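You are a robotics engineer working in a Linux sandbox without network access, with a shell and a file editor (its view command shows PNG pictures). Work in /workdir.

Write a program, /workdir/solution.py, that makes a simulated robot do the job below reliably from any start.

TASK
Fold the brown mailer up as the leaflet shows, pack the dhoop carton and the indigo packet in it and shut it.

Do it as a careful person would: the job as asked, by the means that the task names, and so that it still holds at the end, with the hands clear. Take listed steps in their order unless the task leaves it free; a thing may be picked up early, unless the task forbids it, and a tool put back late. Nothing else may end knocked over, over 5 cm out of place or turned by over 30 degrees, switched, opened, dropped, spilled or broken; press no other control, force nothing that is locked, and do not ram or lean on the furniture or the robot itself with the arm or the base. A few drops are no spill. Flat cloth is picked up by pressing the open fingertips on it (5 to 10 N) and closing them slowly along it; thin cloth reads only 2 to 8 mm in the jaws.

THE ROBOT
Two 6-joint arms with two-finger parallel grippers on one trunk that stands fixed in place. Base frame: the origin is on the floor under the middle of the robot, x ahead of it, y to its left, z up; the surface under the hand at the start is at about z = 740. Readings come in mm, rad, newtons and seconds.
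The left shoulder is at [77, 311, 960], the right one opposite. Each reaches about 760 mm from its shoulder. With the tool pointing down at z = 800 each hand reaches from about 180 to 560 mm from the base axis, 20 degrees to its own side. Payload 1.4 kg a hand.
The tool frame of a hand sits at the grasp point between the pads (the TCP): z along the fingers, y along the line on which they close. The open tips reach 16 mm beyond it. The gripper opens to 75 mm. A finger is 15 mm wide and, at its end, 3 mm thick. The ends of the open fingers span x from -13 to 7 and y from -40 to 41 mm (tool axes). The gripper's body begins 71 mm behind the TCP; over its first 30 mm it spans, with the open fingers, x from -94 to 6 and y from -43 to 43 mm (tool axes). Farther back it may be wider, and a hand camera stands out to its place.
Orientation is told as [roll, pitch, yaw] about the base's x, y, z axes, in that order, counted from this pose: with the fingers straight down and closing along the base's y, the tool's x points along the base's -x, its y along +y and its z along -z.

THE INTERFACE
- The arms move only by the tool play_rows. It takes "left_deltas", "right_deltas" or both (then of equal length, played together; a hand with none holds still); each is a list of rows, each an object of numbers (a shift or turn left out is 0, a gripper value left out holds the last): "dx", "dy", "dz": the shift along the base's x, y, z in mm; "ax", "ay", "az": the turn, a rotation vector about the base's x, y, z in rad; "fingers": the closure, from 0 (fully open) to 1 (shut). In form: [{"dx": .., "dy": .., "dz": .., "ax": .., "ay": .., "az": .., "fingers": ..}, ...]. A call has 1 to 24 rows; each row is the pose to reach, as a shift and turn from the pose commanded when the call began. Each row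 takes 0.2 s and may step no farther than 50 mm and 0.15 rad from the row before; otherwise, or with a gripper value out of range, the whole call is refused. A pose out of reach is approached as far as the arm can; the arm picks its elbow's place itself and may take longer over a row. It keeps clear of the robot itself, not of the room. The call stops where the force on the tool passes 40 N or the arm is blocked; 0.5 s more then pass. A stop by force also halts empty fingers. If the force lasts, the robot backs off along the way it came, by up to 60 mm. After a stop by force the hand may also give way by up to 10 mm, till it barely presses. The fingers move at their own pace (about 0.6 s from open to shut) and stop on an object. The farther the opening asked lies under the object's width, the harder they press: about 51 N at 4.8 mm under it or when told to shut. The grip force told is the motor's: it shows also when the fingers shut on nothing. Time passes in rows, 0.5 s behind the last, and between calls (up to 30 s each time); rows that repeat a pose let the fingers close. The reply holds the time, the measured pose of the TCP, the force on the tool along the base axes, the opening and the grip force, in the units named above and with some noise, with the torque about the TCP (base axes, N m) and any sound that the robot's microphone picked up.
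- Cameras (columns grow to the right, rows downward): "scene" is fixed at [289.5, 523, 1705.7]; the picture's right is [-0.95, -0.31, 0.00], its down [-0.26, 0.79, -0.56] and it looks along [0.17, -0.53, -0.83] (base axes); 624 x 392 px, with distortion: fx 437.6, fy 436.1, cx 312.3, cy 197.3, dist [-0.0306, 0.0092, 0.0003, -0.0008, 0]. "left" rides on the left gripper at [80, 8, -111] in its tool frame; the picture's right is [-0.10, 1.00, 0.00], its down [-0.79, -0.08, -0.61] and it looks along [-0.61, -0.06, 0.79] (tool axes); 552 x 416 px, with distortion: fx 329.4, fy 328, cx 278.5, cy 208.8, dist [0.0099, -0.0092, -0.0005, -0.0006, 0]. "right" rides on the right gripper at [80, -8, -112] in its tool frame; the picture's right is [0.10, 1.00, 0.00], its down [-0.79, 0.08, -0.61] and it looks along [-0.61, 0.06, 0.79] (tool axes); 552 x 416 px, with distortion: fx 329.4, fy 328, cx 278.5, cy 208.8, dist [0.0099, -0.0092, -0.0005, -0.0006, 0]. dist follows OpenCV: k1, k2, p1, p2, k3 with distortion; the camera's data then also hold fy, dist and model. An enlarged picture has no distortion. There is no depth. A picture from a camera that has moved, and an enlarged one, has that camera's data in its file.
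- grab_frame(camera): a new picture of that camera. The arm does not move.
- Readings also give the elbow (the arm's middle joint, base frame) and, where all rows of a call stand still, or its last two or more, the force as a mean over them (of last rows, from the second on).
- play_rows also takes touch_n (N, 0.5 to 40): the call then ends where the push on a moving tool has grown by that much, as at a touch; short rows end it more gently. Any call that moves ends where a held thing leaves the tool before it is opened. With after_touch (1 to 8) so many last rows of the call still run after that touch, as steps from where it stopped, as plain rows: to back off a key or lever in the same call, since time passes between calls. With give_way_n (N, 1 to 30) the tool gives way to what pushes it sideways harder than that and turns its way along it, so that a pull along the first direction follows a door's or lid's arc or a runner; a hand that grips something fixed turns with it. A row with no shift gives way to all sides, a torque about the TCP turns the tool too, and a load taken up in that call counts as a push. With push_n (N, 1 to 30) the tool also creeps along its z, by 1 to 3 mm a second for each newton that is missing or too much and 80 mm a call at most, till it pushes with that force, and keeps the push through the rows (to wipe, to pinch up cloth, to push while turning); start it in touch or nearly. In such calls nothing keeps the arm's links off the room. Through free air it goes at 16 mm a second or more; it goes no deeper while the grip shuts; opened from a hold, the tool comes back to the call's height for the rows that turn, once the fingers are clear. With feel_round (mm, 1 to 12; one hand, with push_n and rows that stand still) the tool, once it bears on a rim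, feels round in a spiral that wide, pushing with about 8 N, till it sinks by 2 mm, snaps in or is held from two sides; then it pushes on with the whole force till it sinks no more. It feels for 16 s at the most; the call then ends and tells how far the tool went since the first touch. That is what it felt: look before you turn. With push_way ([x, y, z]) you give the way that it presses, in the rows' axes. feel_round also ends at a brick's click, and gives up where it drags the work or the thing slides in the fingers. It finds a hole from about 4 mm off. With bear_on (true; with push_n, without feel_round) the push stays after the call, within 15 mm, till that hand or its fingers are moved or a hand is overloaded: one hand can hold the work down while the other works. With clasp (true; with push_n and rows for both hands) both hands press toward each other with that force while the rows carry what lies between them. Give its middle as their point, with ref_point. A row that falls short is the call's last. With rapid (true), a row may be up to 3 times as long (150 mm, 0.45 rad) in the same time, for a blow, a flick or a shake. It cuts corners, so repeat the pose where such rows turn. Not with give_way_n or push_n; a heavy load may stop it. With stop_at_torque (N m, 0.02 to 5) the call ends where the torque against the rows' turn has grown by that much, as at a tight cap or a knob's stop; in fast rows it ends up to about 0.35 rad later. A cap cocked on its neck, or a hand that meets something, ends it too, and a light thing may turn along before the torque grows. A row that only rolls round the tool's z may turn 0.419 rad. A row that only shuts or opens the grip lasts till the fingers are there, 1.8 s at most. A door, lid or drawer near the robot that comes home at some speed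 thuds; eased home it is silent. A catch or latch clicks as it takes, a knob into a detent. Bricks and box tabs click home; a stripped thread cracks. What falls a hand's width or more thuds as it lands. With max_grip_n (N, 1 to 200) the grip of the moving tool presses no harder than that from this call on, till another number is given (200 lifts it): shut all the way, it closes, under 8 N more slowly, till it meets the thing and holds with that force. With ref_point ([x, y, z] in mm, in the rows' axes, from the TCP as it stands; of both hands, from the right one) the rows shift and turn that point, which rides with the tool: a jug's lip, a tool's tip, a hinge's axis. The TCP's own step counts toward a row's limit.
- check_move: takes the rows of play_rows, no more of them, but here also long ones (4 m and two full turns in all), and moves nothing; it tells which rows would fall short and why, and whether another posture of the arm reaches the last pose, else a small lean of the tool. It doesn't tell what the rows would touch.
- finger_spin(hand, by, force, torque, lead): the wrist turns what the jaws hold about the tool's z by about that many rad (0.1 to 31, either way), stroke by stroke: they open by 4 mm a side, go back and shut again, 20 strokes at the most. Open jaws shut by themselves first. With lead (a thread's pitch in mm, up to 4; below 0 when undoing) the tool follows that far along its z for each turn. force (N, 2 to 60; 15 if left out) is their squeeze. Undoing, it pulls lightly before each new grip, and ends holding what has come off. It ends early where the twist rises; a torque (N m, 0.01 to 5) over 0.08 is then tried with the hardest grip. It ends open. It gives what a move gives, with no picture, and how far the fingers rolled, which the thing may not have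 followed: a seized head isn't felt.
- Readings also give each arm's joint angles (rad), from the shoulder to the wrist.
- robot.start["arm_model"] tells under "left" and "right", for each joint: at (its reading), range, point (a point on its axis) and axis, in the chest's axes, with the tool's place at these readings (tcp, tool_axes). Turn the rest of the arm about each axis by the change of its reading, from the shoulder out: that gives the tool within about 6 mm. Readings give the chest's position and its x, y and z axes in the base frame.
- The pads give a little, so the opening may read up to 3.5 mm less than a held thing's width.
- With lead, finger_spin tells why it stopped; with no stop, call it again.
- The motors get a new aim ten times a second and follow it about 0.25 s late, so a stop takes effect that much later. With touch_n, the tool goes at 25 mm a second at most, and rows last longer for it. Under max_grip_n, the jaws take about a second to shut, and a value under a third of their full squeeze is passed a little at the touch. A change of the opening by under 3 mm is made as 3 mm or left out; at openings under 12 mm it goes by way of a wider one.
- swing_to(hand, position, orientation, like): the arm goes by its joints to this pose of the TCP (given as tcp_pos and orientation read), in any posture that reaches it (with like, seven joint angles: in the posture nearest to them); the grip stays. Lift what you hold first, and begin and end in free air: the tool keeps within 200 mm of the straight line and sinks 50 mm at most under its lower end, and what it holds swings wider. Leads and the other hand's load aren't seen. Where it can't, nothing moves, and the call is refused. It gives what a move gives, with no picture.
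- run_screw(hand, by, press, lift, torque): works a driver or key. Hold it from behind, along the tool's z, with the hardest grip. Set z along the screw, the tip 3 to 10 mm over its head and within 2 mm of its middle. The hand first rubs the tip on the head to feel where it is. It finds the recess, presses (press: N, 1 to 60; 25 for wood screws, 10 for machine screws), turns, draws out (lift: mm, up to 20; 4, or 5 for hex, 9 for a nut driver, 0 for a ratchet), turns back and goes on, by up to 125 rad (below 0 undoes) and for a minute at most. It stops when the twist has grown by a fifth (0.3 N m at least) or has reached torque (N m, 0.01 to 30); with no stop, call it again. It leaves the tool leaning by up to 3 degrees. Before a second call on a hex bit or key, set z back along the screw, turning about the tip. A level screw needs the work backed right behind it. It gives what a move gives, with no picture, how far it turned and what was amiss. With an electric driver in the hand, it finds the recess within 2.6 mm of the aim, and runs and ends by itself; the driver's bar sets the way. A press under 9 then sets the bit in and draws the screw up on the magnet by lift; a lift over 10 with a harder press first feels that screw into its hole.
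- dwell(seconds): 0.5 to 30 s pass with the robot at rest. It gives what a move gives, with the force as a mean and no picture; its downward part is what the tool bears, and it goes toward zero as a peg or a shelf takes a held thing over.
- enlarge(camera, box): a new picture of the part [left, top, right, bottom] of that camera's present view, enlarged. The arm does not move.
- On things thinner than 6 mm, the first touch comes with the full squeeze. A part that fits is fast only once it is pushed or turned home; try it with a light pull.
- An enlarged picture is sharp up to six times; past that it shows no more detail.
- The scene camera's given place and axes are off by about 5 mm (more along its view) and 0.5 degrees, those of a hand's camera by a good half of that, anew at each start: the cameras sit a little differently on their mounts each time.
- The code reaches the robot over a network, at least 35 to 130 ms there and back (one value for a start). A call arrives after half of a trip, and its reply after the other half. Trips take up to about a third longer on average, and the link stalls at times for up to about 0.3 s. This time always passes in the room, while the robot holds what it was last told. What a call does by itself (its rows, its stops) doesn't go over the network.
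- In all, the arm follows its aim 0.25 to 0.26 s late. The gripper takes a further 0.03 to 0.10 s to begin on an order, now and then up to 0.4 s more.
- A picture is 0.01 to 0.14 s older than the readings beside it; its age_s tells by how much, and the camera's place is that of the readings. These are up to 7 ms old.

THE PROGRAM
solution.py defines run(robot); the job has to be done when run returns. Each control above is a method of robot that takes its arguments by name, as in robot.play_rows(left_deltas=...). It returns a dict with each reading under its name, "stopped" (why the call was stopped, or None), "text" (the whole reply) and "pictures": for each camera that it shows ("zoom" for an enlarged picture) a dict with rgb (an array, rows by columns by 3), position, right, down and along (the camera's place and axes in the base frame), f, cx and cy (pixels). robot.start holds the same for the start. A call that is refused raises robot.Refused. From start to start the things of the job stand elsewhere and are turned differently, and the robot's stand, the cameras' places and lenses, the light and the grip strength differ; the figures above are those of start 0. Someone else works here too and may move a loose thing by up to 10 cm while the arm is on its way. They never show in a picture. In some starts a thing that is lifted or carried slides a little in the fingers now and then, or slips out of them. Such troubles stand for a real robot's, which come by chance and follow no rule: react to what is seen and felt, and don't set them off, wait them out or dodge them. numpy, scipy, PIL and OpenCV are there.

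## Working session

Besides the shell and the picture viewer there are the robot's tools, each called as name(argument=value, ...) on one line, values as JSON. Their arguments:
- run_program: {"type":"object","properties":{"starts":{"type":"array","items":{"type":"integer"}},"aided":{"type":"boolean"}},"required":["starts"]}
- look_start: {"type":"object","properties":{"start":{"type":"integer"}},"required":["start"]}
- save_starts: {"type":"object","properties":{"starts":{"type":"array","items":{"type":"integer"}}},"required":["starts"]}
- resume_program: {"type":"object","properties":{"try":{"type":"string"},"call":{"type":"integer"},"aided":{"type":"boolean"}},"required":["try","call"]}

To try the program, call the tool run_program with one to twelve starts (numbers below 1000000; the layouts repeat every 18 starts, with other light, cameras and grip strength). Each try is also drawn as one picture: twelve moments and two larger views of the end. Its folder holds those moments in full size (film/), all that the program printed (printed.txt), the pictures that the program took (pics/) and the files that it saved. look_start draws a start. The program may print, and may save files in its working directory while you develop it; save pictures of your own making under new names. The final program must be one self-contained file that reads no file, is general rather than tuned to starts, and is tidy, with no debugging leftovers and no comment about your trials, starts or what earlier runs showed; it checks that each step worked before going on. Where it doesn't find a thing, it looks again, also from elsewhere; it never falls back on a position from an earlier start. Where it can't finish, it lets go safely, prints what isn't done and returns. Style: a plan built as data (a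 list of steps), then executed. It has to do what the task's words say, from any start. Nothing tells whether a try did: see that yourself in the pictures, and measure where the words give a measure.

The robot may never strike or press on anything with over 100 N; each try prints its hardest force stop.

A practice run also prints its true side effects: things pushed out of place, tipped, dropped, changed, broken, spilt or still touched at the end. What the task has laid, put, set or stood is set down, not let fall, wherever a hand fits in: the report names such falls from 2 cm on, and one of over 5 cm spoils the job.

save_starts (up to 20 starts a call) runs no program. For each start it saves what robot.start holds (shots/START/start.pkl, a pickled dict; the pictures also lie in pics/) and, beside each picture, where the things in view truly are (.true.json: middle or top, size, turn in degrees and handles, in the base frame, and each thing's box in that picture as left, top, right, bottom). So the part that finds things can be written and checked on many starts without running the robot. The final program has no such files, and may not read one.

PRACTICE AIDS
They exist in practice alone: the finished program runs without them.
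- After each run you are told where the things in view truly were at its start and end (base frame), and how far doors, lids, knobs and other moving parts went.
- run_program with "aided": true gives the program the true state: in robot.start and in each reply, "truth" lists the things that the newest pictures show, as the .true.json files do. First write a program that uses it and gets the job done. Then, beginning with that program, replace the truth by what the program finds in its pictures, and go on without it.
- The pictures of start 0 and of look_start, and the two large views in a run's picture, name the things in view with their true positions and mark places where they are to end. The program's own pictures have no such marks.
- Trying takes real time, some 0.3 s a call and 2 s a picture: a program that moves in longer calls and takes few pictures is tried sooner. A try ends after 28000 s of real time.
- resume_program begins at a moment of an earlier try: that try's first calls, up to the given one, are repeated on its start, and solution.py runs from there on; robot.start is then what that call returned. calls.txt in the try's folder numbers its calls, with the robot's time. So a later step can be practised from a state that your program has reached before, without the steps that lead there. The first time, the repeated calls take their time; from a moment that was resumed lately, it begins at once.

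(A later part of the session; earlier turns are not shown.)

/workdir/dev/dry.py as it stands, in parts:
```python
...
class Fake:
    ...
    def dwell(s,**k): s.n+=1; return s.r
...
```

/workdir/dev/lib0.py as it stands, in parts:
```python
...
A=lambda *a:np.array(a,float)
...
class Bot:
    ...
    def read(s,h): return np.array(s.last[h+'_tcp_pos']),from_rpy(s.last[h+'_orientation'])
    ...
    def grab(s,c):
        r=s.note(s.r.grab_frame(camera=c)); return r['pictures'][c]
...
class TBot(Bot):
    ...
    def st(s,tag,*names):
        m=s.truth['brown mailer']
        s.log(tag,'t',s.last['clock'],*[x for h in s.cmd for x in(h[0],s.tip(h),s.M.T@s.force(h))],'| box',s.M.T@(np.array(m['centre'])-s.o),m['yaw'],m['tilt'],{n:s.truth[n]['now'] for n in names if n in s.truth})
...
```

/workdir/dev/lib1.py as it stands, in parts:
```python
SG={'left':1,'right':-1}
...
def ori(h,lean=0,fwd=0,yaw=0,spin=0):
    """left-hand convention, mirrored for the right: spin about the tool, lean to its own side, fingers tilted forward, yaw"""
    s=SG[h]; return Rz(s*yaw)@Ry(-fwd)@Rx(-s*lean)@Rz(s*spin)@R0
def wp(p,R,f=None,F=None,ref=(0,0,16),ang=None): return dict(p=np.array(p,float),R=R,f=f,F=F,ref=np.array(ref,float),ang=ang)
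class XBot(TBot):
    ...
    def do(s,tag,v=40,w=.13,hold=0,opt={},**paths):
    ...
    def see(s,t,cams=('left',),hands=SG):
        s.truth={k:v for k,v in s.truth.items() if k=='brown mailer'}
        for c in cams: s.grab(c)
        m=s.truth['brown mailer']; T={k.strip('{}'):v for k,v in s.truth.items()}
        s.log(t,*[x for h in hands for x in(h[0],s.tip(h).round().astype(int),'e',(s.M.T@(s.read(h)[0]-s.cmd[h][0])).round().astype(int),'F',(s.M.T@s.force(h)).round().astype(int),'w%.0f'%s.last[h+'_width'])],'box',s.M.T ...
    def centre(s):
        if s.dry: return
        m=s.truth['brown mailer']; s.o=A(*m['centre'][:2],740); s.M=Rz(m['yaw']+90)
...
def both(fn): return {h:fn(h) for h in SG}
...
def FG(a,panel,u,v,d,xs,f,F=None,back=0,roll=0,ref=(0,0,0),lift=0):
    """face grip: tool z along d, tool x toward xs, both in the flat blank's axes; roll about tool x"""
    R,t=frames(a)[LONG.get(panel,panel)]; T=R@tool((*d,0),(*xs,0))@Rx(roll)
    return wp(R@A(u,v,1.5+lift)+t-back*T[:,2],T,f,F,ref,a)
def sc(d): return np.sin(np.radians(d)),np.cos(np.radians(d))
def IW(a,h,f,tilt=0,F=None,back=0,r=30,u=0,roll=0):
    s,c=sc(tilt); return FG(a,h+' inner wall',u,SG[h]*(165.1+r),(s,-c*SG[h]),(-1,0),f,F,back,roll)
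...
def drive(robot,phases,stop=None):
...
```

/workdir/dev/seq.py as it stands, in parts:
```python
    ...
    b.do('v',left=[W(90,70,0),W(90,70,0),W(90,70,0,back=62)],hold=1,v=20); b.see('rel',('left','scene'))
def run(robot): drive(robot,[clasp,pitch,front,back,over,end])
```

```bash
cd /workdir
python3 - <<'E'
s=open('dev/seq.py').read()
i=s.index("def run(")
s=s[:i]+'''def hold(b,a,h):
    k=h[0]+'i'; b.do('H',**{h:[IW(a(**{k:38}),h,.55,5,back=70,r=42),IW(a(**{k:38}),h,.55,5,r=42)]},hold=1); b.do('H',**{h:[IW(a(),h,1,5,r=42)]}); b.do('H',**{h:[IW(a(**{k:50}),h,1,5,(0,0,-2),r=42)]})
def letgo(b,a,h):
    k=h[0]+'i'; b.do('L',**{h:[IW(a(**{k:40}),h,1,5,r=42)]}); b.do('L',**{h:[IW(a(),h,.55,5,r=42)]},hold=1); b.do('L',**{h:[IW(a(**{k:35}),h,.55,5,back=70,r=42),wp((0,230*SG[h],170),ori(h,25),.55,ref=(0,0,0))]})
def ears(b,a,h):
    s=SG[h]; k=h[0]; s2,c2=sc(35)
    BE=lambda e,f=1,back=0,w=85:FG(a(B=w,**{k+'be':e}),k+'be',56.4+47,126*s,(-c2,-s2*s),(0,s),f,None,back)
    b.do('a',**{h:[BE(0,.62,80,81),BE(0,.62,0,81)]},hold=1); b.see('at be',('scene',))
    b.do('a',**{h:[BE(0)]})
    b.do('b',**{h:[BE(e) for e in(20,40,60,80,100,120,146)]},hold=1); b.see('be',('scene',)); b.r.dwell(seconds=12)
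    b.do('c',**{h:[BE(115),BE(88,w=82)]}); b.do('c',**{h:[BE(88,.6,w=80),BE(88,.6,w=80),BE(88,.6,70,80)]},hold=1); b.see('rel',(h,'scene'))
    FE=lambda e,f=1,back=0,w=85:FG(a(F=w,**{k+'fe':e}),k+'fe',-56.4-48,126*s,(1,0),(0,-s),f,None,back)
    b.do('d',**{h:[FE(12,.55,70,82),FE(12,.55,0,82)]},hold=1); b.do('d',**{h:[FE(12)]})
    b.do('e',**{h:[FE(e) for e in(20,40,60,80,100,120,146)]},hold=1); b.see('fe',('scene',)); b.r.dwell(seconds=12)
    b.do('f',**{h:[FE(115),FE(88)]}); b.do('f',**{h:[FE(88,.6,w=82),FE(88,.6,w=82),FE(88,.6,70,82),wp((0,200*s,170),ori(h,25),.55,ref=(0,0,0))]},hold=1); b.see('rel',(h,'scene'))
def earsL(b,a):
    b.grab('scene'); b.centre(); b.ang.update({'du':0,'pitch':0,'back wall':80,'lid':-36,'front wall':82,'left inner wall':33})
    if b.dry: b.o=A(387,3,740)
    b.do('z',left=[wp((60,230,200),ori('left',40,0,0,-60),.6,ref=(0,0,0))]); hold(b,a,'right'); b.grab('scene'); b.centre(); ears(b,a,'left')
def earsR(b,a):
    hold(b,a,'left'); letgo(b,a,'right'); b.grab('scene'); b.centre(); ears(b,a,'right')
def SW(a,h,o,ab,f=1,Ft=0,Fa=0,back=0,tilt=12):
    k=h[0]; s,c=sc(o); return IW(a(**{k+'o':o,k+'t':0,k+'i':ab-o}),h,f,tilt,A(0,-SG[h]*(Ft*s+Fa*c),Ft*c-Fa*s),back,r=42)
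def outer(b,a):
    hold(b,a,'right'); b.grab('scene'); b.centre()
    b.do('r',**both(lambda h:[SW(a,h,*x,tilt=5) for x in((4,65,1,0,1),(10,78,1,1,3),(25,85,1,2,3),(45,90,1,1.7,2),(68,95,1,1.5,2),(90,100,1,1.7,2))]),hold=1,v=15); b.see('outer',('left','scene')); b.r.dwell(seconds=8)
    b.do('s',**both(lambda h:[SW(a,h,70,92,1,.7,tilt=5),SW(a,h,52,80,tilt=5)])); b.do('s',**both(lambda h:[SW(a,h,52,80,.3,tilt=5)]),hold=1)
    b.do('s',**both(lambda h:[SW(a,h,52,80,.3,back=55,tilt=5)]),hold=1); b.see('rel',('left','right','scene'))
def run(robot): drive(robot,[clasp,pitch,front,back,over,earsL,earsR,outer,end])
'''
open('dev/seq.py','w').write(s)
import pickle
d=pickle.load(open('runs/033_start5/state.pkl','rb')); d['earsL']=dict(d['end'],name='earsL'); pickle.dump(d,open('/tmp/st.pkl','wb'))
s=open('mk').read()
s=s.replace("d,n='$1'.split(':'); d=glob.glob(d+'*')[0]; s=pickle.load(open(d+'/state.pkl','rb'))[n];","d,n='$1'.split(':'); d=glob.glob(d+'*')[0]; m=pickle.load(open(d+'/state.pkl','rb')); s=dict(m.get(n,m.get('end')),name=n);")
open('mk','w').write(s)
E
./mk seq runs/033:earsL r5
```

```text
== earsL
  a1 l fing+/left lid wing -1
  a0 l body/left lid wing -1
  b0 l fing+/left lid wing 4
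== earsR
  a1 r fing-/right lid wing -1
  a0 r body/right lid wing -1
  b0 r fing-/right lid wing 4
== outer
  r0 l fing+/left inner wall -1
  r2 l fing+/left inner wall -1
  r3 l fing-/left inner wall 0
call 56 r5 arms -23 ik 0 body 116 lim 25 (7, 7) rj4
== end
calls 65resume runs/033_start5 67
```

```bash
cd /workdir; cat mk; cat lg; ls dev runs
```

```text
#!/bin/bash
cd /workdir; e=$1; shift; S="STATE=None"
if [[ $1 == runs/* ]]; then S=$(python3 -c "
import pickle,sys,glob
d,n='$1'.split(':'); d=glob.glob(d+'*')[0]; m=pickle.load(open(d+'/state.pkl','rb')); s=dict(m.get(n,m.get('end')),name=n); print('resume',d,s['calls'],file=sys.stderr); print('STATE=pickle.loads(%r)'%pickle.dumps(s))"); shift; fi
(cat dev/lib0.py dev/arm.py dev/box.py dev/lib1.py; echo "$S"; cat dev/$e.py) > solution.py; python3 dev/dry.py 5 "$@"
#!/bin/bash
d=$(ls -d /workdir/runs/* | tail -1); echo $d; cat $d/log.txt; tail -1 $d/calls.txt | cut -c1-60
dev:
arm.py
blank.py
box.py
cal.py
cal2.py
dry.py
e1.py
e10.py
e11.py
e12.py
e13.py
e14.py
e15.py
e16.py
e17.py
e18.py
e19.py
e2.py
e3.py
e4.py
e5.py
e6.py
e7.py
e8.py
e9.py
fitcol.py
g.py
geo.py
lib0.py
lib1.py
mont.py
probe_arm.pkl
probe_body.pkl
rect.py
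scan.py
seq.py

runs:
002_start17
003_start17
004_start0
005_start13
005_start5
005_start7
006_start5
007_start5
008_start5
009_start5
010_start5
011_start8
012_start5
013_start5
014_start5
015_start5
016_start5
017_start5
018_start5
019_start5
020_start5
021_start5
022_start5
023_start5
024_start5
025_start5
026_start5
027_start5
028_start5
029_start5
030_start5
031_start5
032_start5
033_start5
```

```bash
cd /workdir/dev; cat lib0.py lib1.py box.py seq.py
```

```text
import numpy as np, cv2, pickle, time
from scipy.spatial.transform import Rotation as Rot
R0=np.diag([-1.,1.,-1.])
def rv(v): return Rot.from_rotvec(v).as_matrix()
def logR(R): return Rot.from_matrix(R).as_rotvec()
def from_rpy(o): return Rot.from_euler('xyz',o).as_matrix()@R0
def to_rpy(R): return Rot.from_matrix(R@R0).as_euler('xyz')
def Rz(d): return rv([0,0,np.radians(d)])
def Ry(d): return rv([0,np.radians(d),0])
def Rx(d): return rv([np.radians(d),0,0])
A=lambda *a:np.array(a,float)
class Kin:
    def __init__(s,m,chest):
        idx=[0,1,3,4,5,6]; s.idx=idx
        s.at=np.array(m['at'])[idx]; s.rng=np.array(m['range'])[idx]
        s.pt=np.array(m['point'])[idx]+chest; s.ax=np.array(m['axis'])[idx]; s.ax/=np.linalg.norm(s.ax,axis=1)[:,None]
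        s.tcp=np.array(m['tcp'])+chest; s.R=Rot.from_matrix(np.array(m['tool_axes']).T).as_matrix()
    def chain(s,q):
        R=np.eye(3); t=np.zeros(3); P=[];X=[];F=[]
        for i in range(6):
            P.append(R@s.pt[i]+t); X.append(R@s.ax[i])
            Ri=cv2.Rodrigues(s.ax[i]*(q[i]-s.at[i]))[0]
            t=R@(s.pt[i]-Ri@s.pt[i])+t; R=R@Ri; F.append((R,t))
        return R@s.tcp+t,R@s.R,np.array(P),np.array(X),F
    def fk(s,q): return s.chain(q)[:2]
    def jac(s,q):
        p,R,P,X,_=s.chain(q)
        return p,R,np.vstack([np.cross(X,p-P).T,X.T])
    def ik(s,p,R,q=None,n=60):
        q=np.array(s.at if q is None else q,float); W=np.array([1,1,1,200,200,200.])
        for _ in range(n):
            pp,RR,J=s.jac(q); e=np.r_[p-pp,cv2.Rodrigues(R@RR.T)[0].ravel()]*W
            if np.abs(e).max()<0.02: break
            J=J*W[:,None]; d=np.linalg.solve(J.T@J+25*np.eye(6),J.T@e); d*=min(1,0.4/np.abs(d).max())
            q=np.clip(q+d,s.rng[:,0],s.rng[:,1])
        return q,float(np.linalg.norm(e))
def project(c,P):
    d=np.asarray(P,float)-c['position']; z=d@c['along']; x=d@c['right']/z; y=d@c['down']/z
    if 'dist' in c:
        k1,k2,p1,p2,k3=c['dist']; r=x*x+y*y; g=1+r*(k1+r*(k2+r*k3))
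        x,y=x*g+2*p1*x*y+p2*(r+2*x*x),y*g+p1*(r+2*y*y)+2*p2*x*y
    return np.stack([x*c['f']+c['cx'],y*c.get('fy',c['f'])+c['cy']],-1),z
class Bot:
    def __init__(s,robot,state=None):
        s.r=robot; s.last=robot.start; s.lines=[]; s.n=0
        s.cmd={h:s.read(h) for h in ('left','right')}
        s.truth={}
        s.note(robot.start)
        if 'arm_model' in robot.start:
            s.kin={h:Kin(robot.start['arm_model'][h],np.array(robot.start['chest position'])) for h in s.cmd}
    def note(s,r):
        if 'left_tcp_pos' in r: s.last=r
        for t in r.get('truth',[]): s.truth[t['name'].replace('brown mailer ','')]=t
        return r
    def log(s,*a):
        t=' '.join(str(np.round(x,1).tolist()) if isinstance(x,(np.ndarray,float,np.floating)) else str(x) for x in a)
        open('log.txt','a').write(t+'\n')
    def read(s,h): return np.array(s.last[h+'_tcp_pos']),from_rpy(s.last[h+'_orientation'])
    def q(s,h): return np.array(s.last[h+'_joint angles'])[[0,1,3,4,5,6]]
    def force(s,h): return np.array(s.last.get(h+'_mean force',s.last[h+'_ft_force']))
    def go(s,v=40,w=0.13,hold=0,opt={},**paths):
        """paths: hand=[(p,R[,fingers]),...], all of equal length"""
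        H=list(paths); rows={h:[] for h in H}; cur={h:s.cmd[h] for h in H}
        for k in range(len(paths[H[0]])):
            n=1
            for h in H:
                p,R=paths[h][k][:2]
                n=max(n,int(np.ceil(np.linalg.norm(p-cur[h][0])/v)),int(np.ceil(np.linalg.norm(logR(R@cur[h][1].T))/w)))
            for h in H:
                p,R=paths[h][k][:2]; f=paths[h][k][2] if len(paths[h][k])>2 else None
                d=logR(R@cur[h][1].T)
                for i in range(1,n+1): rows[h].append((cur[h][0]+(p-cur[h][0])*i/n,rv(d*i/n)@cur[h][1],f))
                cur[h]=(p,R)
        for h in H: rows[h]+=[rows[h][-1]]*hold
        for a in range(0,len(rows[H[0]]),24):
            kw={}
            for h in H:
                L=[]
                for p,R,f in rows[h][a:a+24]:
                    d=p-s.cmd[h][0]; e=logR(R@s.cmd[h][1].T)
                    r=dict(zip(('dx','dy','dz','ax','ay','az'),map(float,np.r_[d,e])))
                    if f is not None: r['fingers']=float(f)
                    L.append(r)
                kw[h+'_deltas']=L
            r=s.note(s.r.play_rows(**kw,**opt)); s.n+=1
            if r['stopped']:
                s.log('STOP',r['stopped'][:110])
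                for h in H:
                    pts=[s.cmd[h]]+[x[:2] for x in rows[h][a:a+24]]; m=s.read(h)[0]; best=None
                    for (p0,Ra),(p1,Rb) in zip(pts,pts[1:]):
                        t=np.clip((m-p0)@(p1-p0)/max((p1-p0)@(p1-p0),1e-9),0,1); c=p0+t*(p1-p0); e=np.linalg.norm(c-m)
                        if best is None or e<best[0]: best=(e,c,rv(t*logR(Rb@Ra.T))@Ra)
                    s.cmd[h]=best[1:]
                return r
            for h in H: s.cmd[h]=rows[h][a:a+24][-1][:2]
            extra=[l for l in r['text'].split('\n') if not l.startswith(('clock','left_','right_','chest','left joints','right joints','stops so far'))]
            if extra: s.log('  >>',' | '.join(extra)[:300])
            for h in H:
                if h+' hand out of reach' in r['text']: raise RuntimeError('out of reach')
        return r
    def grab(s,c):
        r=s.note(s.r.grab_frame(camera=c)); return r['pictures'][c]
    def zoom(s,c,box):
        r=s.note(s.r.enlarge(camera=c,box=[float(b) for b in box])); return r['pictures']['zoom']
    def zoom_at(s,P,half,name=None):
        c=s.r.start['pictures']['scene'] if not hasattr(s,'scene') else s.scene
        (x,y),z=project(c,P); w=half*c['f']/z
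        p=s.zoom('scene',[max(0,x-w*1.3),max(0,y-w*.8),min(623,x+w*1.3),min(391,y+w*.8)])
        if name: cv2.imwrite(name+'.png',p['rgb'][...,::-1])
        return p
OFF={5:{'left':[0.03,-0.16,0.16,0.9,0.99,0.94],'right':[1.44,-0.85,0.63,-2.02,1.9,-1.57]},
     7:{'left':[-1.05,0.41,0.38,0.7,-2.,-0.06],'right':[0.36,-0.69,1.21,-2.17,-0.26,-0.43]}}
class TBot(Bot):
    """true-pose control of the finger tip in the mailer's frame"""
    def setup(s,start,o,yaw):
        s.off={h:np.radians(OFF[start][h]) for h in s.cmd}; s.o=A(*o,740); s.M=Rz(yaw+90); s.qq={h:s.q(h) for h in s.cmd}
    ref={'left':A(0,0,16),'right':A(0,0,16)}
    KJ=A(70,80,80,11,9,5)
    def conv(s,h,p,R,F=None):
        R=s.M@R; P=s.o+s.M@np.array(p,float)-R@s.ref[h]
        q,e=s.kin[h].ik(P,R,s.qq[h]); s.qq[h]=q
        if e>1: s.log('IK',h,e,np.array(p,float),np.degrees(q))
        if F is not None:
            F=s.M@np.array(F,float); J=s.kin[h].jac(q)[2]
            q=q+J.T@np.r_[F,np.cross(R@s.ref[h],F)]/1000/s.KJ
        return s.kin[h].fk(q-s.off[h])
    def mv(s,v=40,w=.13,hold=0,opt={},**paths):
        return s.go(v=v,w=w,hold=hold,opt=opt,**{h:[s.conv(h,*x[:2],*x[3:4])+tuple(x[2:3]) for x in P] for h,P in paths.items()})
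    def tip(s,h):
        q,_=s.kin[h].ik(*s.read(h),s.q(h)); p,R=s.kin[h].fk(q+s.off[h]); return s.M.T@(p+R@s.ref[h]-s.o)
    def ori(s,h):
        q,_=s.kin[h].ik(*s.read(h),s.q(h)); return s.M.T@s.kin[h].fk(q+s.off[h])[1]
    def recentre(s,c='left'):
        s.grab(c); m=s.truth['brown mailer']; s.o=A(*m['centre'][:2],740); s.M=Rz(m['yaw']+90)
    def W(s,*p): return s.o+s.M@A(*p)
    def st(s,tag,*names):
        m=s.truth['brown mailer']
        s.log(tag,'t',s.last['clock'],*[x for h in s.cmd for x in(h[0],s.tip(h),s.M.T@s.force(h))],'| box',s.M.T@(np.array(m['centre'])-s.o),m['yaw'],m['tilt'],{n:s.truth[n]['now'] for n in names if n in s.truth})
def tool(z,x):
    z=np.array(z,float); z/=np.linalg.norm(z); x=np.array(x,float); x=x-z*(x@z); x/=np.linalg.norm(x)
    return np.array([x,np.cross(z,x),z]).T

def spat(d,el,xs):
    """tool pointing along the level direction d, el degrees below level; x toward side xs"""
    e=np.radians(el); return tool((d[0]*np.cos(e),d[1]*np.cos(e),-np.sin(e)),xs)
def lowtip(R,w): return A(0,-np.sign(R[2,1])*(w/2+1),16)
SG={'left':1,'right':-1}
SHORT={'front wall':'F','back wall':'B','lid':'L','tuck flap':'T'}
for _n in SG:
    for _k,_s in(('front ear','fe'),('back ear','be'),('lid wing','w'),('outer wall','o'),('wall top','t'),('inner wall','i')): SHORT[_n+' '+_k]=_n[0]+_s
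def ori(h,lean=0,fwd=0,yaw=0,spin=0):
    """left-hand convention, mirrored for the right: spin about the tool, lean to its own side, fingers tilted forward, yaw"""
    s=SG[h]; return Rz(s*yaw)@Ry(-fwd)@Rx(-s*lean)@Rz(s*spin)@R0
def wp(p,R,f=None,F=None,ref=(0,0,16),ang=None): return dict(p=np.array(p,float),R=R,f=f,F=F,ref=np.array(ref,float),ang=ang)
class XBot(TBot):
    def __init__(s,robot,start,o,yaw,ang={}):
        s.r=robot; s.dry=type(robot).__name__=='Fake'; s.last=robot.start; s.n=0; s.truth={}; s.ang=dict(ang)
        m=pickle.loads(ARM[start]); s.kin={h:Kin(m[h],A(0,0,960.2)) for h in SG}
        if 'left_tcp_pos' not in s.last: s.last=robot.dwell(seconds=.5)
        s.cmd={h:s.read(h) for h in SG}; s.setup(start,o,yaw); s.ref=dict(s.ref)
    def do(s,tag,v=40,w=.13,hold=0,opt={},**paths):
        out={h:[] for h in paths}
        for k in range(len(list(paths.values())[0])):
            W={}
            for h,P in paths.items():
                x=P[k]; s.ref[h]=x['ref']; out[h].append(s.conv(h,x['p'],x['R'],x['F'])+(x['f'],)); s.ang.update(x['ang'] or {})
                W[h]=(x['p']-x['R']@x['ref'],x['R'],x['f'])
            if s.dry: s.r.way(s,'%s%d'%(tag,k),W,s.ang)
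        return s.go(v=v,w=w,hold=hold,opt=opt,**out)
    def see(s,t,cams=('left',),hands=SG):
        s.truth={k:v for k,v in s.truth.items() if k=='brown mailer'}
        for c in cams: s.grab(c)
        m=s.truth['brown mailer']; T={k.strip('{}'):v for k,v in s.truth.items()}
        s.log(t,*[x for h in hands for x in(h[0],s.tip(h).round().astype(int),'e',(s.M.T@(s.read(h)[0]-s.cmd[h][0])).round().astype(int),'F',(s.M.T@s.force(h)).round().astype(int),'w%.0f'%s.last[h+'_width'])],'box',s.M.T@(np.array(m['centre'])-s.o),m['yaw'],m['tilt'],' '.join('%s=%.0f'%(SHORT[n],T[n]['now']) for n in SHORT if n in T and abs(T[n]['now'])>.7))
    def centre(s):
        if s.dry: return
        m=s.truth['brown mailer']; s.o=A(*m['centre'][:2],740); s.M=Rz(m['yaw']+90)
def side_clasp(b,th,N=9,u=0,v=8):
    def P(h,v,z,a,Fv=0,Fz=0,ang=None): return wp((u,v*SG[h],z),ori(h,a),0,(0,-Fv*SG[h],Fz),(0,38*SG[h],16),ang)
    v0,L=161,65.5; e=v0+L
    b.do('ca',**{h:[P(h,e+14,100,15),P(h,e+14,8,15)] for h in SG})
    b.do('cb',**{h:[P(h,e+12,0,15,0,-4),P(h,e,0,15,2,-4),P(h,e,0,15,N,-4)] for h in SG},hold=1,v=8); b.see('clasped')
    def Q(h,d):
        t=np.radians(d); g=np.radians(d-min(d/2,20))
        return P(h,v0+L*np.cos(t),L*np.sin(t),15+d*.2,N*np.cos(g),-N*np.sin(g),{h+' wall top':d/2,h+' inner wall':d/2})
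    b.do('cc',**{h:[Q(h,d) for d in np.linspace(0,th,8)[1:]] for h in SG},hold=1,v=v*2); b.see('up')
    t=np.radians(th)
    b.do('cd',**{h:[P(h,v0+L*np.cos(t),L*np.sin(t),25),P(h,e+15,L*np.sin(t)+5,25,ang={h+' wall top':th/2-22,h+' inner wall':th/2-22}),P(h,e+30,120,25)] for h in SG},v=20); b.see('off',('left','right'))
def chain(b,h): return {n:b.truth[k]['now'] for n in(h+' outer wall',h+' wall top',h+' inner wall') for k in(n,'{%s}'%n) if k in b.truth}
def G(h,f,ph=0,tilt=0,F=None,u=0,th=75,r=30,dz=0,du=0):
    t=np.radians(th); p=A(u,SG[h]*(165+r*np.cos(t)),1.5+r*np.sin(t)); R=ori(h,90-th)@Ry(-tilt)
    c=A(-56.4*np.sign(ph),0,1.5); T=Ry(-ph)
    return wp(c+T@(p-c)+A(du,0,dz),T@R,f,F)
def both(fn): return {h:fn(h) for h in SG}
LONG={v:k for k,v in SHORT.items()}
def ang_(b,**k):
    a=dict(b.ang); a.update({LONG.get(n,n):x for n,x in k.items()}); return a
def FG(a,panel,u,v,d,xs,f,F=None,back=0,roll=0,ref=(0,0,0),lift=0):
    """face grip: tool z along d, tool x toward xs, both in the flat blank's axes; roll about tool x"""
    R,t=frames(a)[LONG.get(panel,panel)]; T=R@tool((*d,0),(*xs,0))@Rx(roll)
    return wp(R@A(u,v,1.5+lift)+t-back*T[:,2],T,f,F,ref,a)
def sc(d): return np.sin(np.radians(d)),np.cos(np.radians(d))
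def IW(a,h,f,tilt=0,F=None,back=0,r=30,u=0,roll=0):
    s,c=sc(tilt); return FG(a,h+' inner wall',u,SG[h]*(165.1+r),(s,-c*SG[h]),(-1,0),f,F,back,roll)
class Count:
    def __init__(s,r,n): s.r=r; s.calls=n; s.start=r.start
    def __getattr__(s,k):
        f=getattr(s.r,k)
        if k=='way': return f
        def g(*a,**kw): s.calls+=1; return f(*a,**kw)
        return g
def drive(robot,phases,stop=None):
    dry=type(robot).__name__=='Fake'; r=Count(robot,STATE['calls'] if STATE else 0)
    if dry and STATE: robot.place(STATE['cmd'])
    b=XBot(r,5,(393,37),-84); b.dry=dry; marks={}; on_=not STATE
    if STATE:
        for k in('cmd','o','M','ang','qq','ref'): setattr(b,k,STATE[k])
    for f in phases:
        n=f.__name__; on_=on_ or n==STATE['name']
        if not on_: continue
        marks[n]=pickle.loads(pickle.dumps(dict(name=n,calls=r.calls,**{k:getattr(b,k) for k in('cmd','o','M','ang','qq','ref')}))); pickle.dump(marks,open('state.pkl','wb'))
        if n==stop: return
        b.log('==',n)
        if dry: print('==',n)
        f(b,lambda **k:ang_(b,**k))
def end(b,a): pass
def keep(b,h,w):
    """remember waypoint w as a hold in the floor's frame, the blank being measured now"""
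    b.grab('scene'); o,M=b.o,b.M; b.centre(); du=A(w['ang'].get('du',0),0,0)*b.dry
    b.ang['hold'+h]=(b.M.T@(o+M@w['p']-b.o)-du,b.M.T@M@w['R']); b.ang['du']=0
    if b.dry: b.o=b.o+b.M@du
def HD(a,h,f=1,F=None,back=0):
    R,t=frames(a)['floor']; p,T=a['hold'+h]; T=R@T
    return wp(R@p+t-back*T[:,2],T,f,F,(0,0,0),a)
def at(w,P):
    """the same pose, with the force acting at the point P"""
    tcp=w['p']-w['R']@w['ref']; return dict(w,p=np.array(P,float),ref=w['R'].T@(P-tcp))
def _m(half): return half+[(u,-v) for u,v in half[::-1] if v]
PANELS={'floor':(None,None,None,_m([(-56.4,93.3),(56.4,93.3)])),
 'front wall':('floor',(-56.4,0),(-1,0),_m([(-111,0),(-113,6),(-117,9.5),(-121.4,10.5),(-121.4,90),(-56.4,90)])),
 'back wall':('floor',(56.4,0),(1,0),_m([(56.4,90),(121.5,90)])),
 'lid':('back wall',(121.5,0),(1,0),_m([(121.5,82.2),(230.8,82.2)])),
 'tuck flap':('lid',(230.8,0),(1,0),_m([(230.8,77),(266,77),(274.5,75.3),(281.5,70.6),(286.3,63.5),(288,55)]))}
for _n,_s in(('left',1),('right',-1)):
    for _k,_p,_v,_P in(('front ear','front wall',90,[(-119.4,90),(-117.5,117),(-103.5,141.5),(-63,141.5),(-59.3,137.5),(-59.3,90)]),
        ('back ear','back wall',90,[(119.4,90),(117.5,117),(103.5,141.5),(63,141.5),(59.3,137.5),(59.3,90)]),
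        ('lid wing','lid',82.2,[(123.5,82.2),(125,91),(129,101),(135.5,110),(144,118.5),(155,127.5),(169.5,137.5),(203.5,137.5),(222.8,82.2)]),
        ('outer wall','floor',93.3,[(-57.5,93.3),(-57.5,158.4),(57.5,158.4),(57.5,93.3)]),
        ('wall top',_n+' outer wall',158.4,[(-53.3,158.4),(-53.1,165.1),(53.1,165.1),(53.3,158.4)]),
        ('inner wall',_n+' wall top',165.1,[(-53.1,165.1),(-50.5,226.5),(50.5,226.5),(53.1,165.1)])):
        PANELS[_n+' '+_k]=(_p,(0,_s*_v),(0,_s),[(u,_s*v) for u,v in _P])
def frames(ang):
    R=cv2.Rodrigues(A(0,np.radians(ang.get('pitch',0.)),0))[0]; c=A(56.4*np.sign(ang.get('pitch',1.)),0,1.5)
    F={'floor':(R,c-R@c+A(ang.get('du',0),ang.get('dv',0),ang.get('dz',0)))}
    for n,(par,h,d,_) in PANELS.items():
        if par:
            R=cv2.Rodrigues(A(d[1],-d[0],0)*np.radians(ang.get(n,0.)))[0]; h=A(*h,1.5); Rp,tp=F[par]
            F[n]=(Rp@R,Rp@(h-R@h)+tp)
    return F
def on(ang,n,u,v,z=0.):
    R,t=frames(ang)[n]; return R@A(u,v,z)+t
T=15
def clasp(b,a):
    side_clasp(b,80); b.centre(); b.ang.update({'left wall top':0,'right wall top':0})
    b.do('g',**both(lambda h:[IW(a(li=36,ri=36),h,.55,T,back=50,r=42),IW(a(li=36,ri=36),h,.55,T,r=42)]),v=25,hold=1)
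    b.do('g',**both(lambda h:[IW(a(),h,1,T,r=42)]))
    b.do('g',**both(lambda h:[IW(a(li=t,ri=t),h,1,T,(0,0,-2),r=42) for t in(52,68)]),hold=1)
    W=both(lambda h:IW(a(),h,1,T,r=42)); o,M=b.o,b.M
    for h in SG: b.o,b.M=o,M; keep(b,h,W[h])
    b.see('held',('scene',)); b.log({h:b.ang['hold'+h][0].round() for h in SG})
    b.o=A(340,0,740); b.M=Rz(0)
    b.do('m',**both(lambda h:[HD(a(),h)]),v=15,hold=1); b.see('moved',('scene',))
def pitch(b,a):
    P=lambda p,**k:a(pitch=p,B=p,du=-1.6*p,**k)
    b.do('u',**both(lambda h:[HD(P(p),h,1,(0,0,-3)) for p in np.linspace(0,68,8)]),hold=1); b.see('up',('left','scene')); b.r.dwell(seconds=10)
    b.do('u',**both(lambda h:[HD(a(pitch=56,B=56,du=-65),h,1,(0,0,-2)),HD(a(pitch=45,B=45,du=10),h,1,(0,0,-1))]),hold=1); b.see('45',('scene',))
def front(b,a):
    Q=lambda p,**k:a(pitch=p,B=max(p,30),du=10,**k); s_,c_=sc(36)
    FW=lambda a,f,F=None,back=0,r=54,**k:FG(a,'F',-56.4-r,36,(c_,-s_),(0,1),f,F,back,**k)
    b.do('o',left=[IW(a(li=50),'left',1,T,r=42)]); b.do('o',left=[IW(a(li=48),'left',.45,T,r=42)],hold=1)
    b.do('f',left=[IW(a(),'left',.45,T,r=42,back=70),FW(a(li=40),.3,back=70,roll=0),FW(a(),.3)],hold=1); b.see('at front',('scene',))
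    b.do('g',left=[FW(a(),1)])
    S=[Q(p,F=f) for p,f in((45,0),(34,22),(23,44),(12,66),(0,88))]
    b.do('h',left=[FW(s,1,(0,0,-2.5)) for s in S],right=[HD(s,'right',1,(0,0,-2)) for s in S],hold=1); b.see('88',('scene',))
    b.do('i',left=[FW(a(F=f),1,(0,0,-2.5)) for f in(105,125,141)],hold=1); b.see('141',('scene',)); b.r.dwell(seconds=14)
    b.do('j',left=[FW(a(F=f),1,(0,0,-1)) for f in(120,100,84)]); b.do('j',left=[FW(a(),.5),FW(a(),.5),FW(a(),.5,back=70)],hold=1); b.see('rel',('left','scene'))
def WG(a,th,ps,f=1,F=None,back=0,p=0):
    s_,c_=sc(62); w=FG(a(B=th,L=ps-th+p,pitch=p),'lw',180,104+back,(-c_,-s_),(-1,0),f,F)
    if f<1 and ps<77: w['R']=Ry(ps-77)@w['R']
    return w
def back(b,a):
    PD=-38; B0=30
    b.do('x',right=[HD(a(du=40),'right')],v=12); b.see('moved',('scene',))
    W=lambda *x,**k:WG(a,*x,**k)
    b.do('p',left=[wp((0,220,220),ori('left',30,0,0,-40),.05)]*2,right=[HD(a(pitch=p),'right',1,(0,0,-1)) for p in(PD/2,PD)],hold=1)
    b.do('w',left=[W(B0,B0-PD,.05,back=62,p=PD),W(B0,B0-PD,.05,p=PD)],hold=1); b.see('at wing',('left','scene'))
    b.do('g',left=[W(B0,B0-PD,p=PD)])
    S=((30,68,PD),(45,75,-26),(60,79,-13),(76,84,0))
    b.do('h',right=[HD(a(B=t,pitch=p),'right',1,(0,0,-1)) for t,ps,p in S],left=[W(t,ps,1,(0,0,-.5),p=p) for t,ps,p in S],hold=1); b.see('76',('left','scene'))
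def over(b,a):
    W=lambda *x,**k:WG(a,*x,**k)
    b.do('o',right=[IW(a(ri=48),'right',1,T,r=42)]); b.do('o',right=[IW(a(),'right',.45,T,r=42)],hold=1); b.do('o',right=[IW(a(ri=44),'right',.45,T,r=42,back=60)])
    b.do('s',left=[W(t,ps,1,(0,0,-z)) for t,ps,z in((90,99,1.5),(105,113,2.5),(120,123,3))],hold=1); b.see('120',('left','scene'))
    V=lambda t,p,z:at(w:=W(t,p,1,(0,0,-z)),on(w['ang'],'back wall',121.5,70))
    b.do('t',left=[V(*x) for x in((132,130,5),(141,132,9))],hold=1,v=15); b.see('jam',('left','scene'))
    b.do('t',left=[V(*x) for x in((141,120,14),(141,105,15))],hold=1,v=15); b.see('105',('left','scene'))
    b.do('t',left=[V(*x) for x in((141,88,15),(141,70,15))],hold=1,v=15); b.see('70',('left','scene'))
    b.r.dwell(seconds=14)
    b.do('u',left=[V(*x) for x in((141,85,8),(120,75,3),(100,70,1),(90,70,0))],hold=1)
    b.do('v',left=[W(90,70,0),W(90,70,0),W(90,70,0,back=62)],hold=1,v=20); b.see('rel',('left','scene'))
def hold(b,a,h):
    k=h[0]+'i'; b.do('H',**{h:[IW(a(**{k:38}),h,.55,5,back=70,r=42),IW(a(**{k:38}),h,.55,5,r=42)]},hold=1); b.do('H',**{h:[IW(a(),h,1,5,r=42)]}); b.do('H',**{h:[IW(a(**{k:50}),h,1,5,(0,0,-2),r=42)]})
def letgo(b,a,h):
    k=h[0]+'i'; b.do('L',**{h:[IW(a(**{k:40}),h,1,5,r=42)]}); b.do('L',**{h:[IW(a(),h,.55,5,r=42)]},hold=1); b.do('L',**{h:[IW(a(**{k:35}),h,.55,5,back=70,r=42),wp((0,230*SG[h],170),ori(h,25),.55,ref=(0,0,0))]})
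def ears(b,a,h):
    s=SG[h]; k=h[0]; s2,c2=sc(35)
    BE=lambda e,f=1,back=0,w=85:FG(a(B=w,**{k+'be':e}),k+'be',56.4+47,126*s,(-c2,-s2*s),(0,s),f,None,back)
    b.do('a',**{h:[BE(0,.62,80,81),BE(0,.62,0,81)]},hold=1); b.see('at be',('scene',))
    b.do('a',**{h:[BE(0)]})
    b.do('b',**{h:[BE(e) for e in(20,40,60,80,100,120,146)]},hold=1); b.see('be',('scene',)); b.r.dwell(seconds=12)
    b.do('c',**{h:[BE(115),BE(88,w=82)]}); b.do('c',**{h:[BE(88,.6,w=80),BE(88,.6,w=80),BE(88,.6,70,80)]},hold=1); b.see('rel',(h,'scene'))
    FE=lambda e,f=1,back=0,w=85:FG(a(F=w,**{k+'fe':e}),k+'fe',-56.4-48,126*s,(1,0),(0,-s),f,None,back)
    b.do('d',**{h:[FE(12,.55,70,82),FE(12,.55,0,82)]},hold=1); b.do('d',**{h:[FE(12)]})
    b.do('e',**{h:[FE(e) for e in(20,40,60,80,100,120,146)]},hold=1); b.see('fe',('scene',)); b.r.dwell(seconds=12)
    b.do('f',**{h:[FE(115),FE(88)]}); b.do('f',**{h:[FE(88,.6,w=82),FE(88,.6,w=82),FE(88,.6,70,82),wp((0,200*s,170),ori(h,25),.55,ref=(0,0,0))]},hold=1); b.see('rel',(h,'scene'))
def earsL(b,a):
    b.grab('scene'); b.centre(); b.ang.update({'du':0,'pitch':0,'back wall':80,'lid':-36,'front wall':82,'left inner wall':33})
    if b.dry: b.o=A(387,3,740)
    b.do('z',left=[wp((60,230,200),ori('left',40,0,0,-60),.6,ref=(0,0,0))]); hold(b,a,'right'); b.grab('scene'); b.centre(); ears(b,a,'left')
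def earsR(b,a):
    hold(b,a,'left'); letgo(b,a,'right'); b.grab('scene'); b.centre(); ears(b,a,'right')
def SW(a,h,o,ab,f=1,Ft=0,Fa=0,back=0,tilt=12):
    k=h[0]; s,c=sc(o); return IW(a(**{k+'o':o,k+'t':0,k+'i':ab-o}),h,f,tilt,A(0,-SG[h]*(Ft*s+Fa*c),Ft*c-Fa*s),back,r=42)
def outer(b,a):
    hold(b,a,'right'); b.grab('scene'); b.centre()
    b.do('r',**both(lambda h:[SW(a,h,*x,tilt=5) for x in((4,65,1,0,1),(10,78,1,1,3),(25,85,1,2,3),(45,90,1,1.7,2),(68,95,1,1.5,2),(90,100,1,1.7,2))]),hold=1,v=15); b.see('outer',('left','scene')); b.r.dwell(seconds=8)
    b.do('s',**both(lambda h:[SW(a,h,70,92,1,.7,tilt=5),SW(a,h,52,80,tilt=5)])); b.do('s',**both(lambda h:[SW(a,h,52,80,.3,tilt=5)]),hold=1)
    b.do('s',**both(lambda h:[SW(a,h,52,80,.3,back=55,tilt=5)]),hold=1); b.see('rel',('left','right','scene'))
def run(robot): drive(robot,[clasp,pitch,front,back,over,earsL,earsR,outer,end])
```

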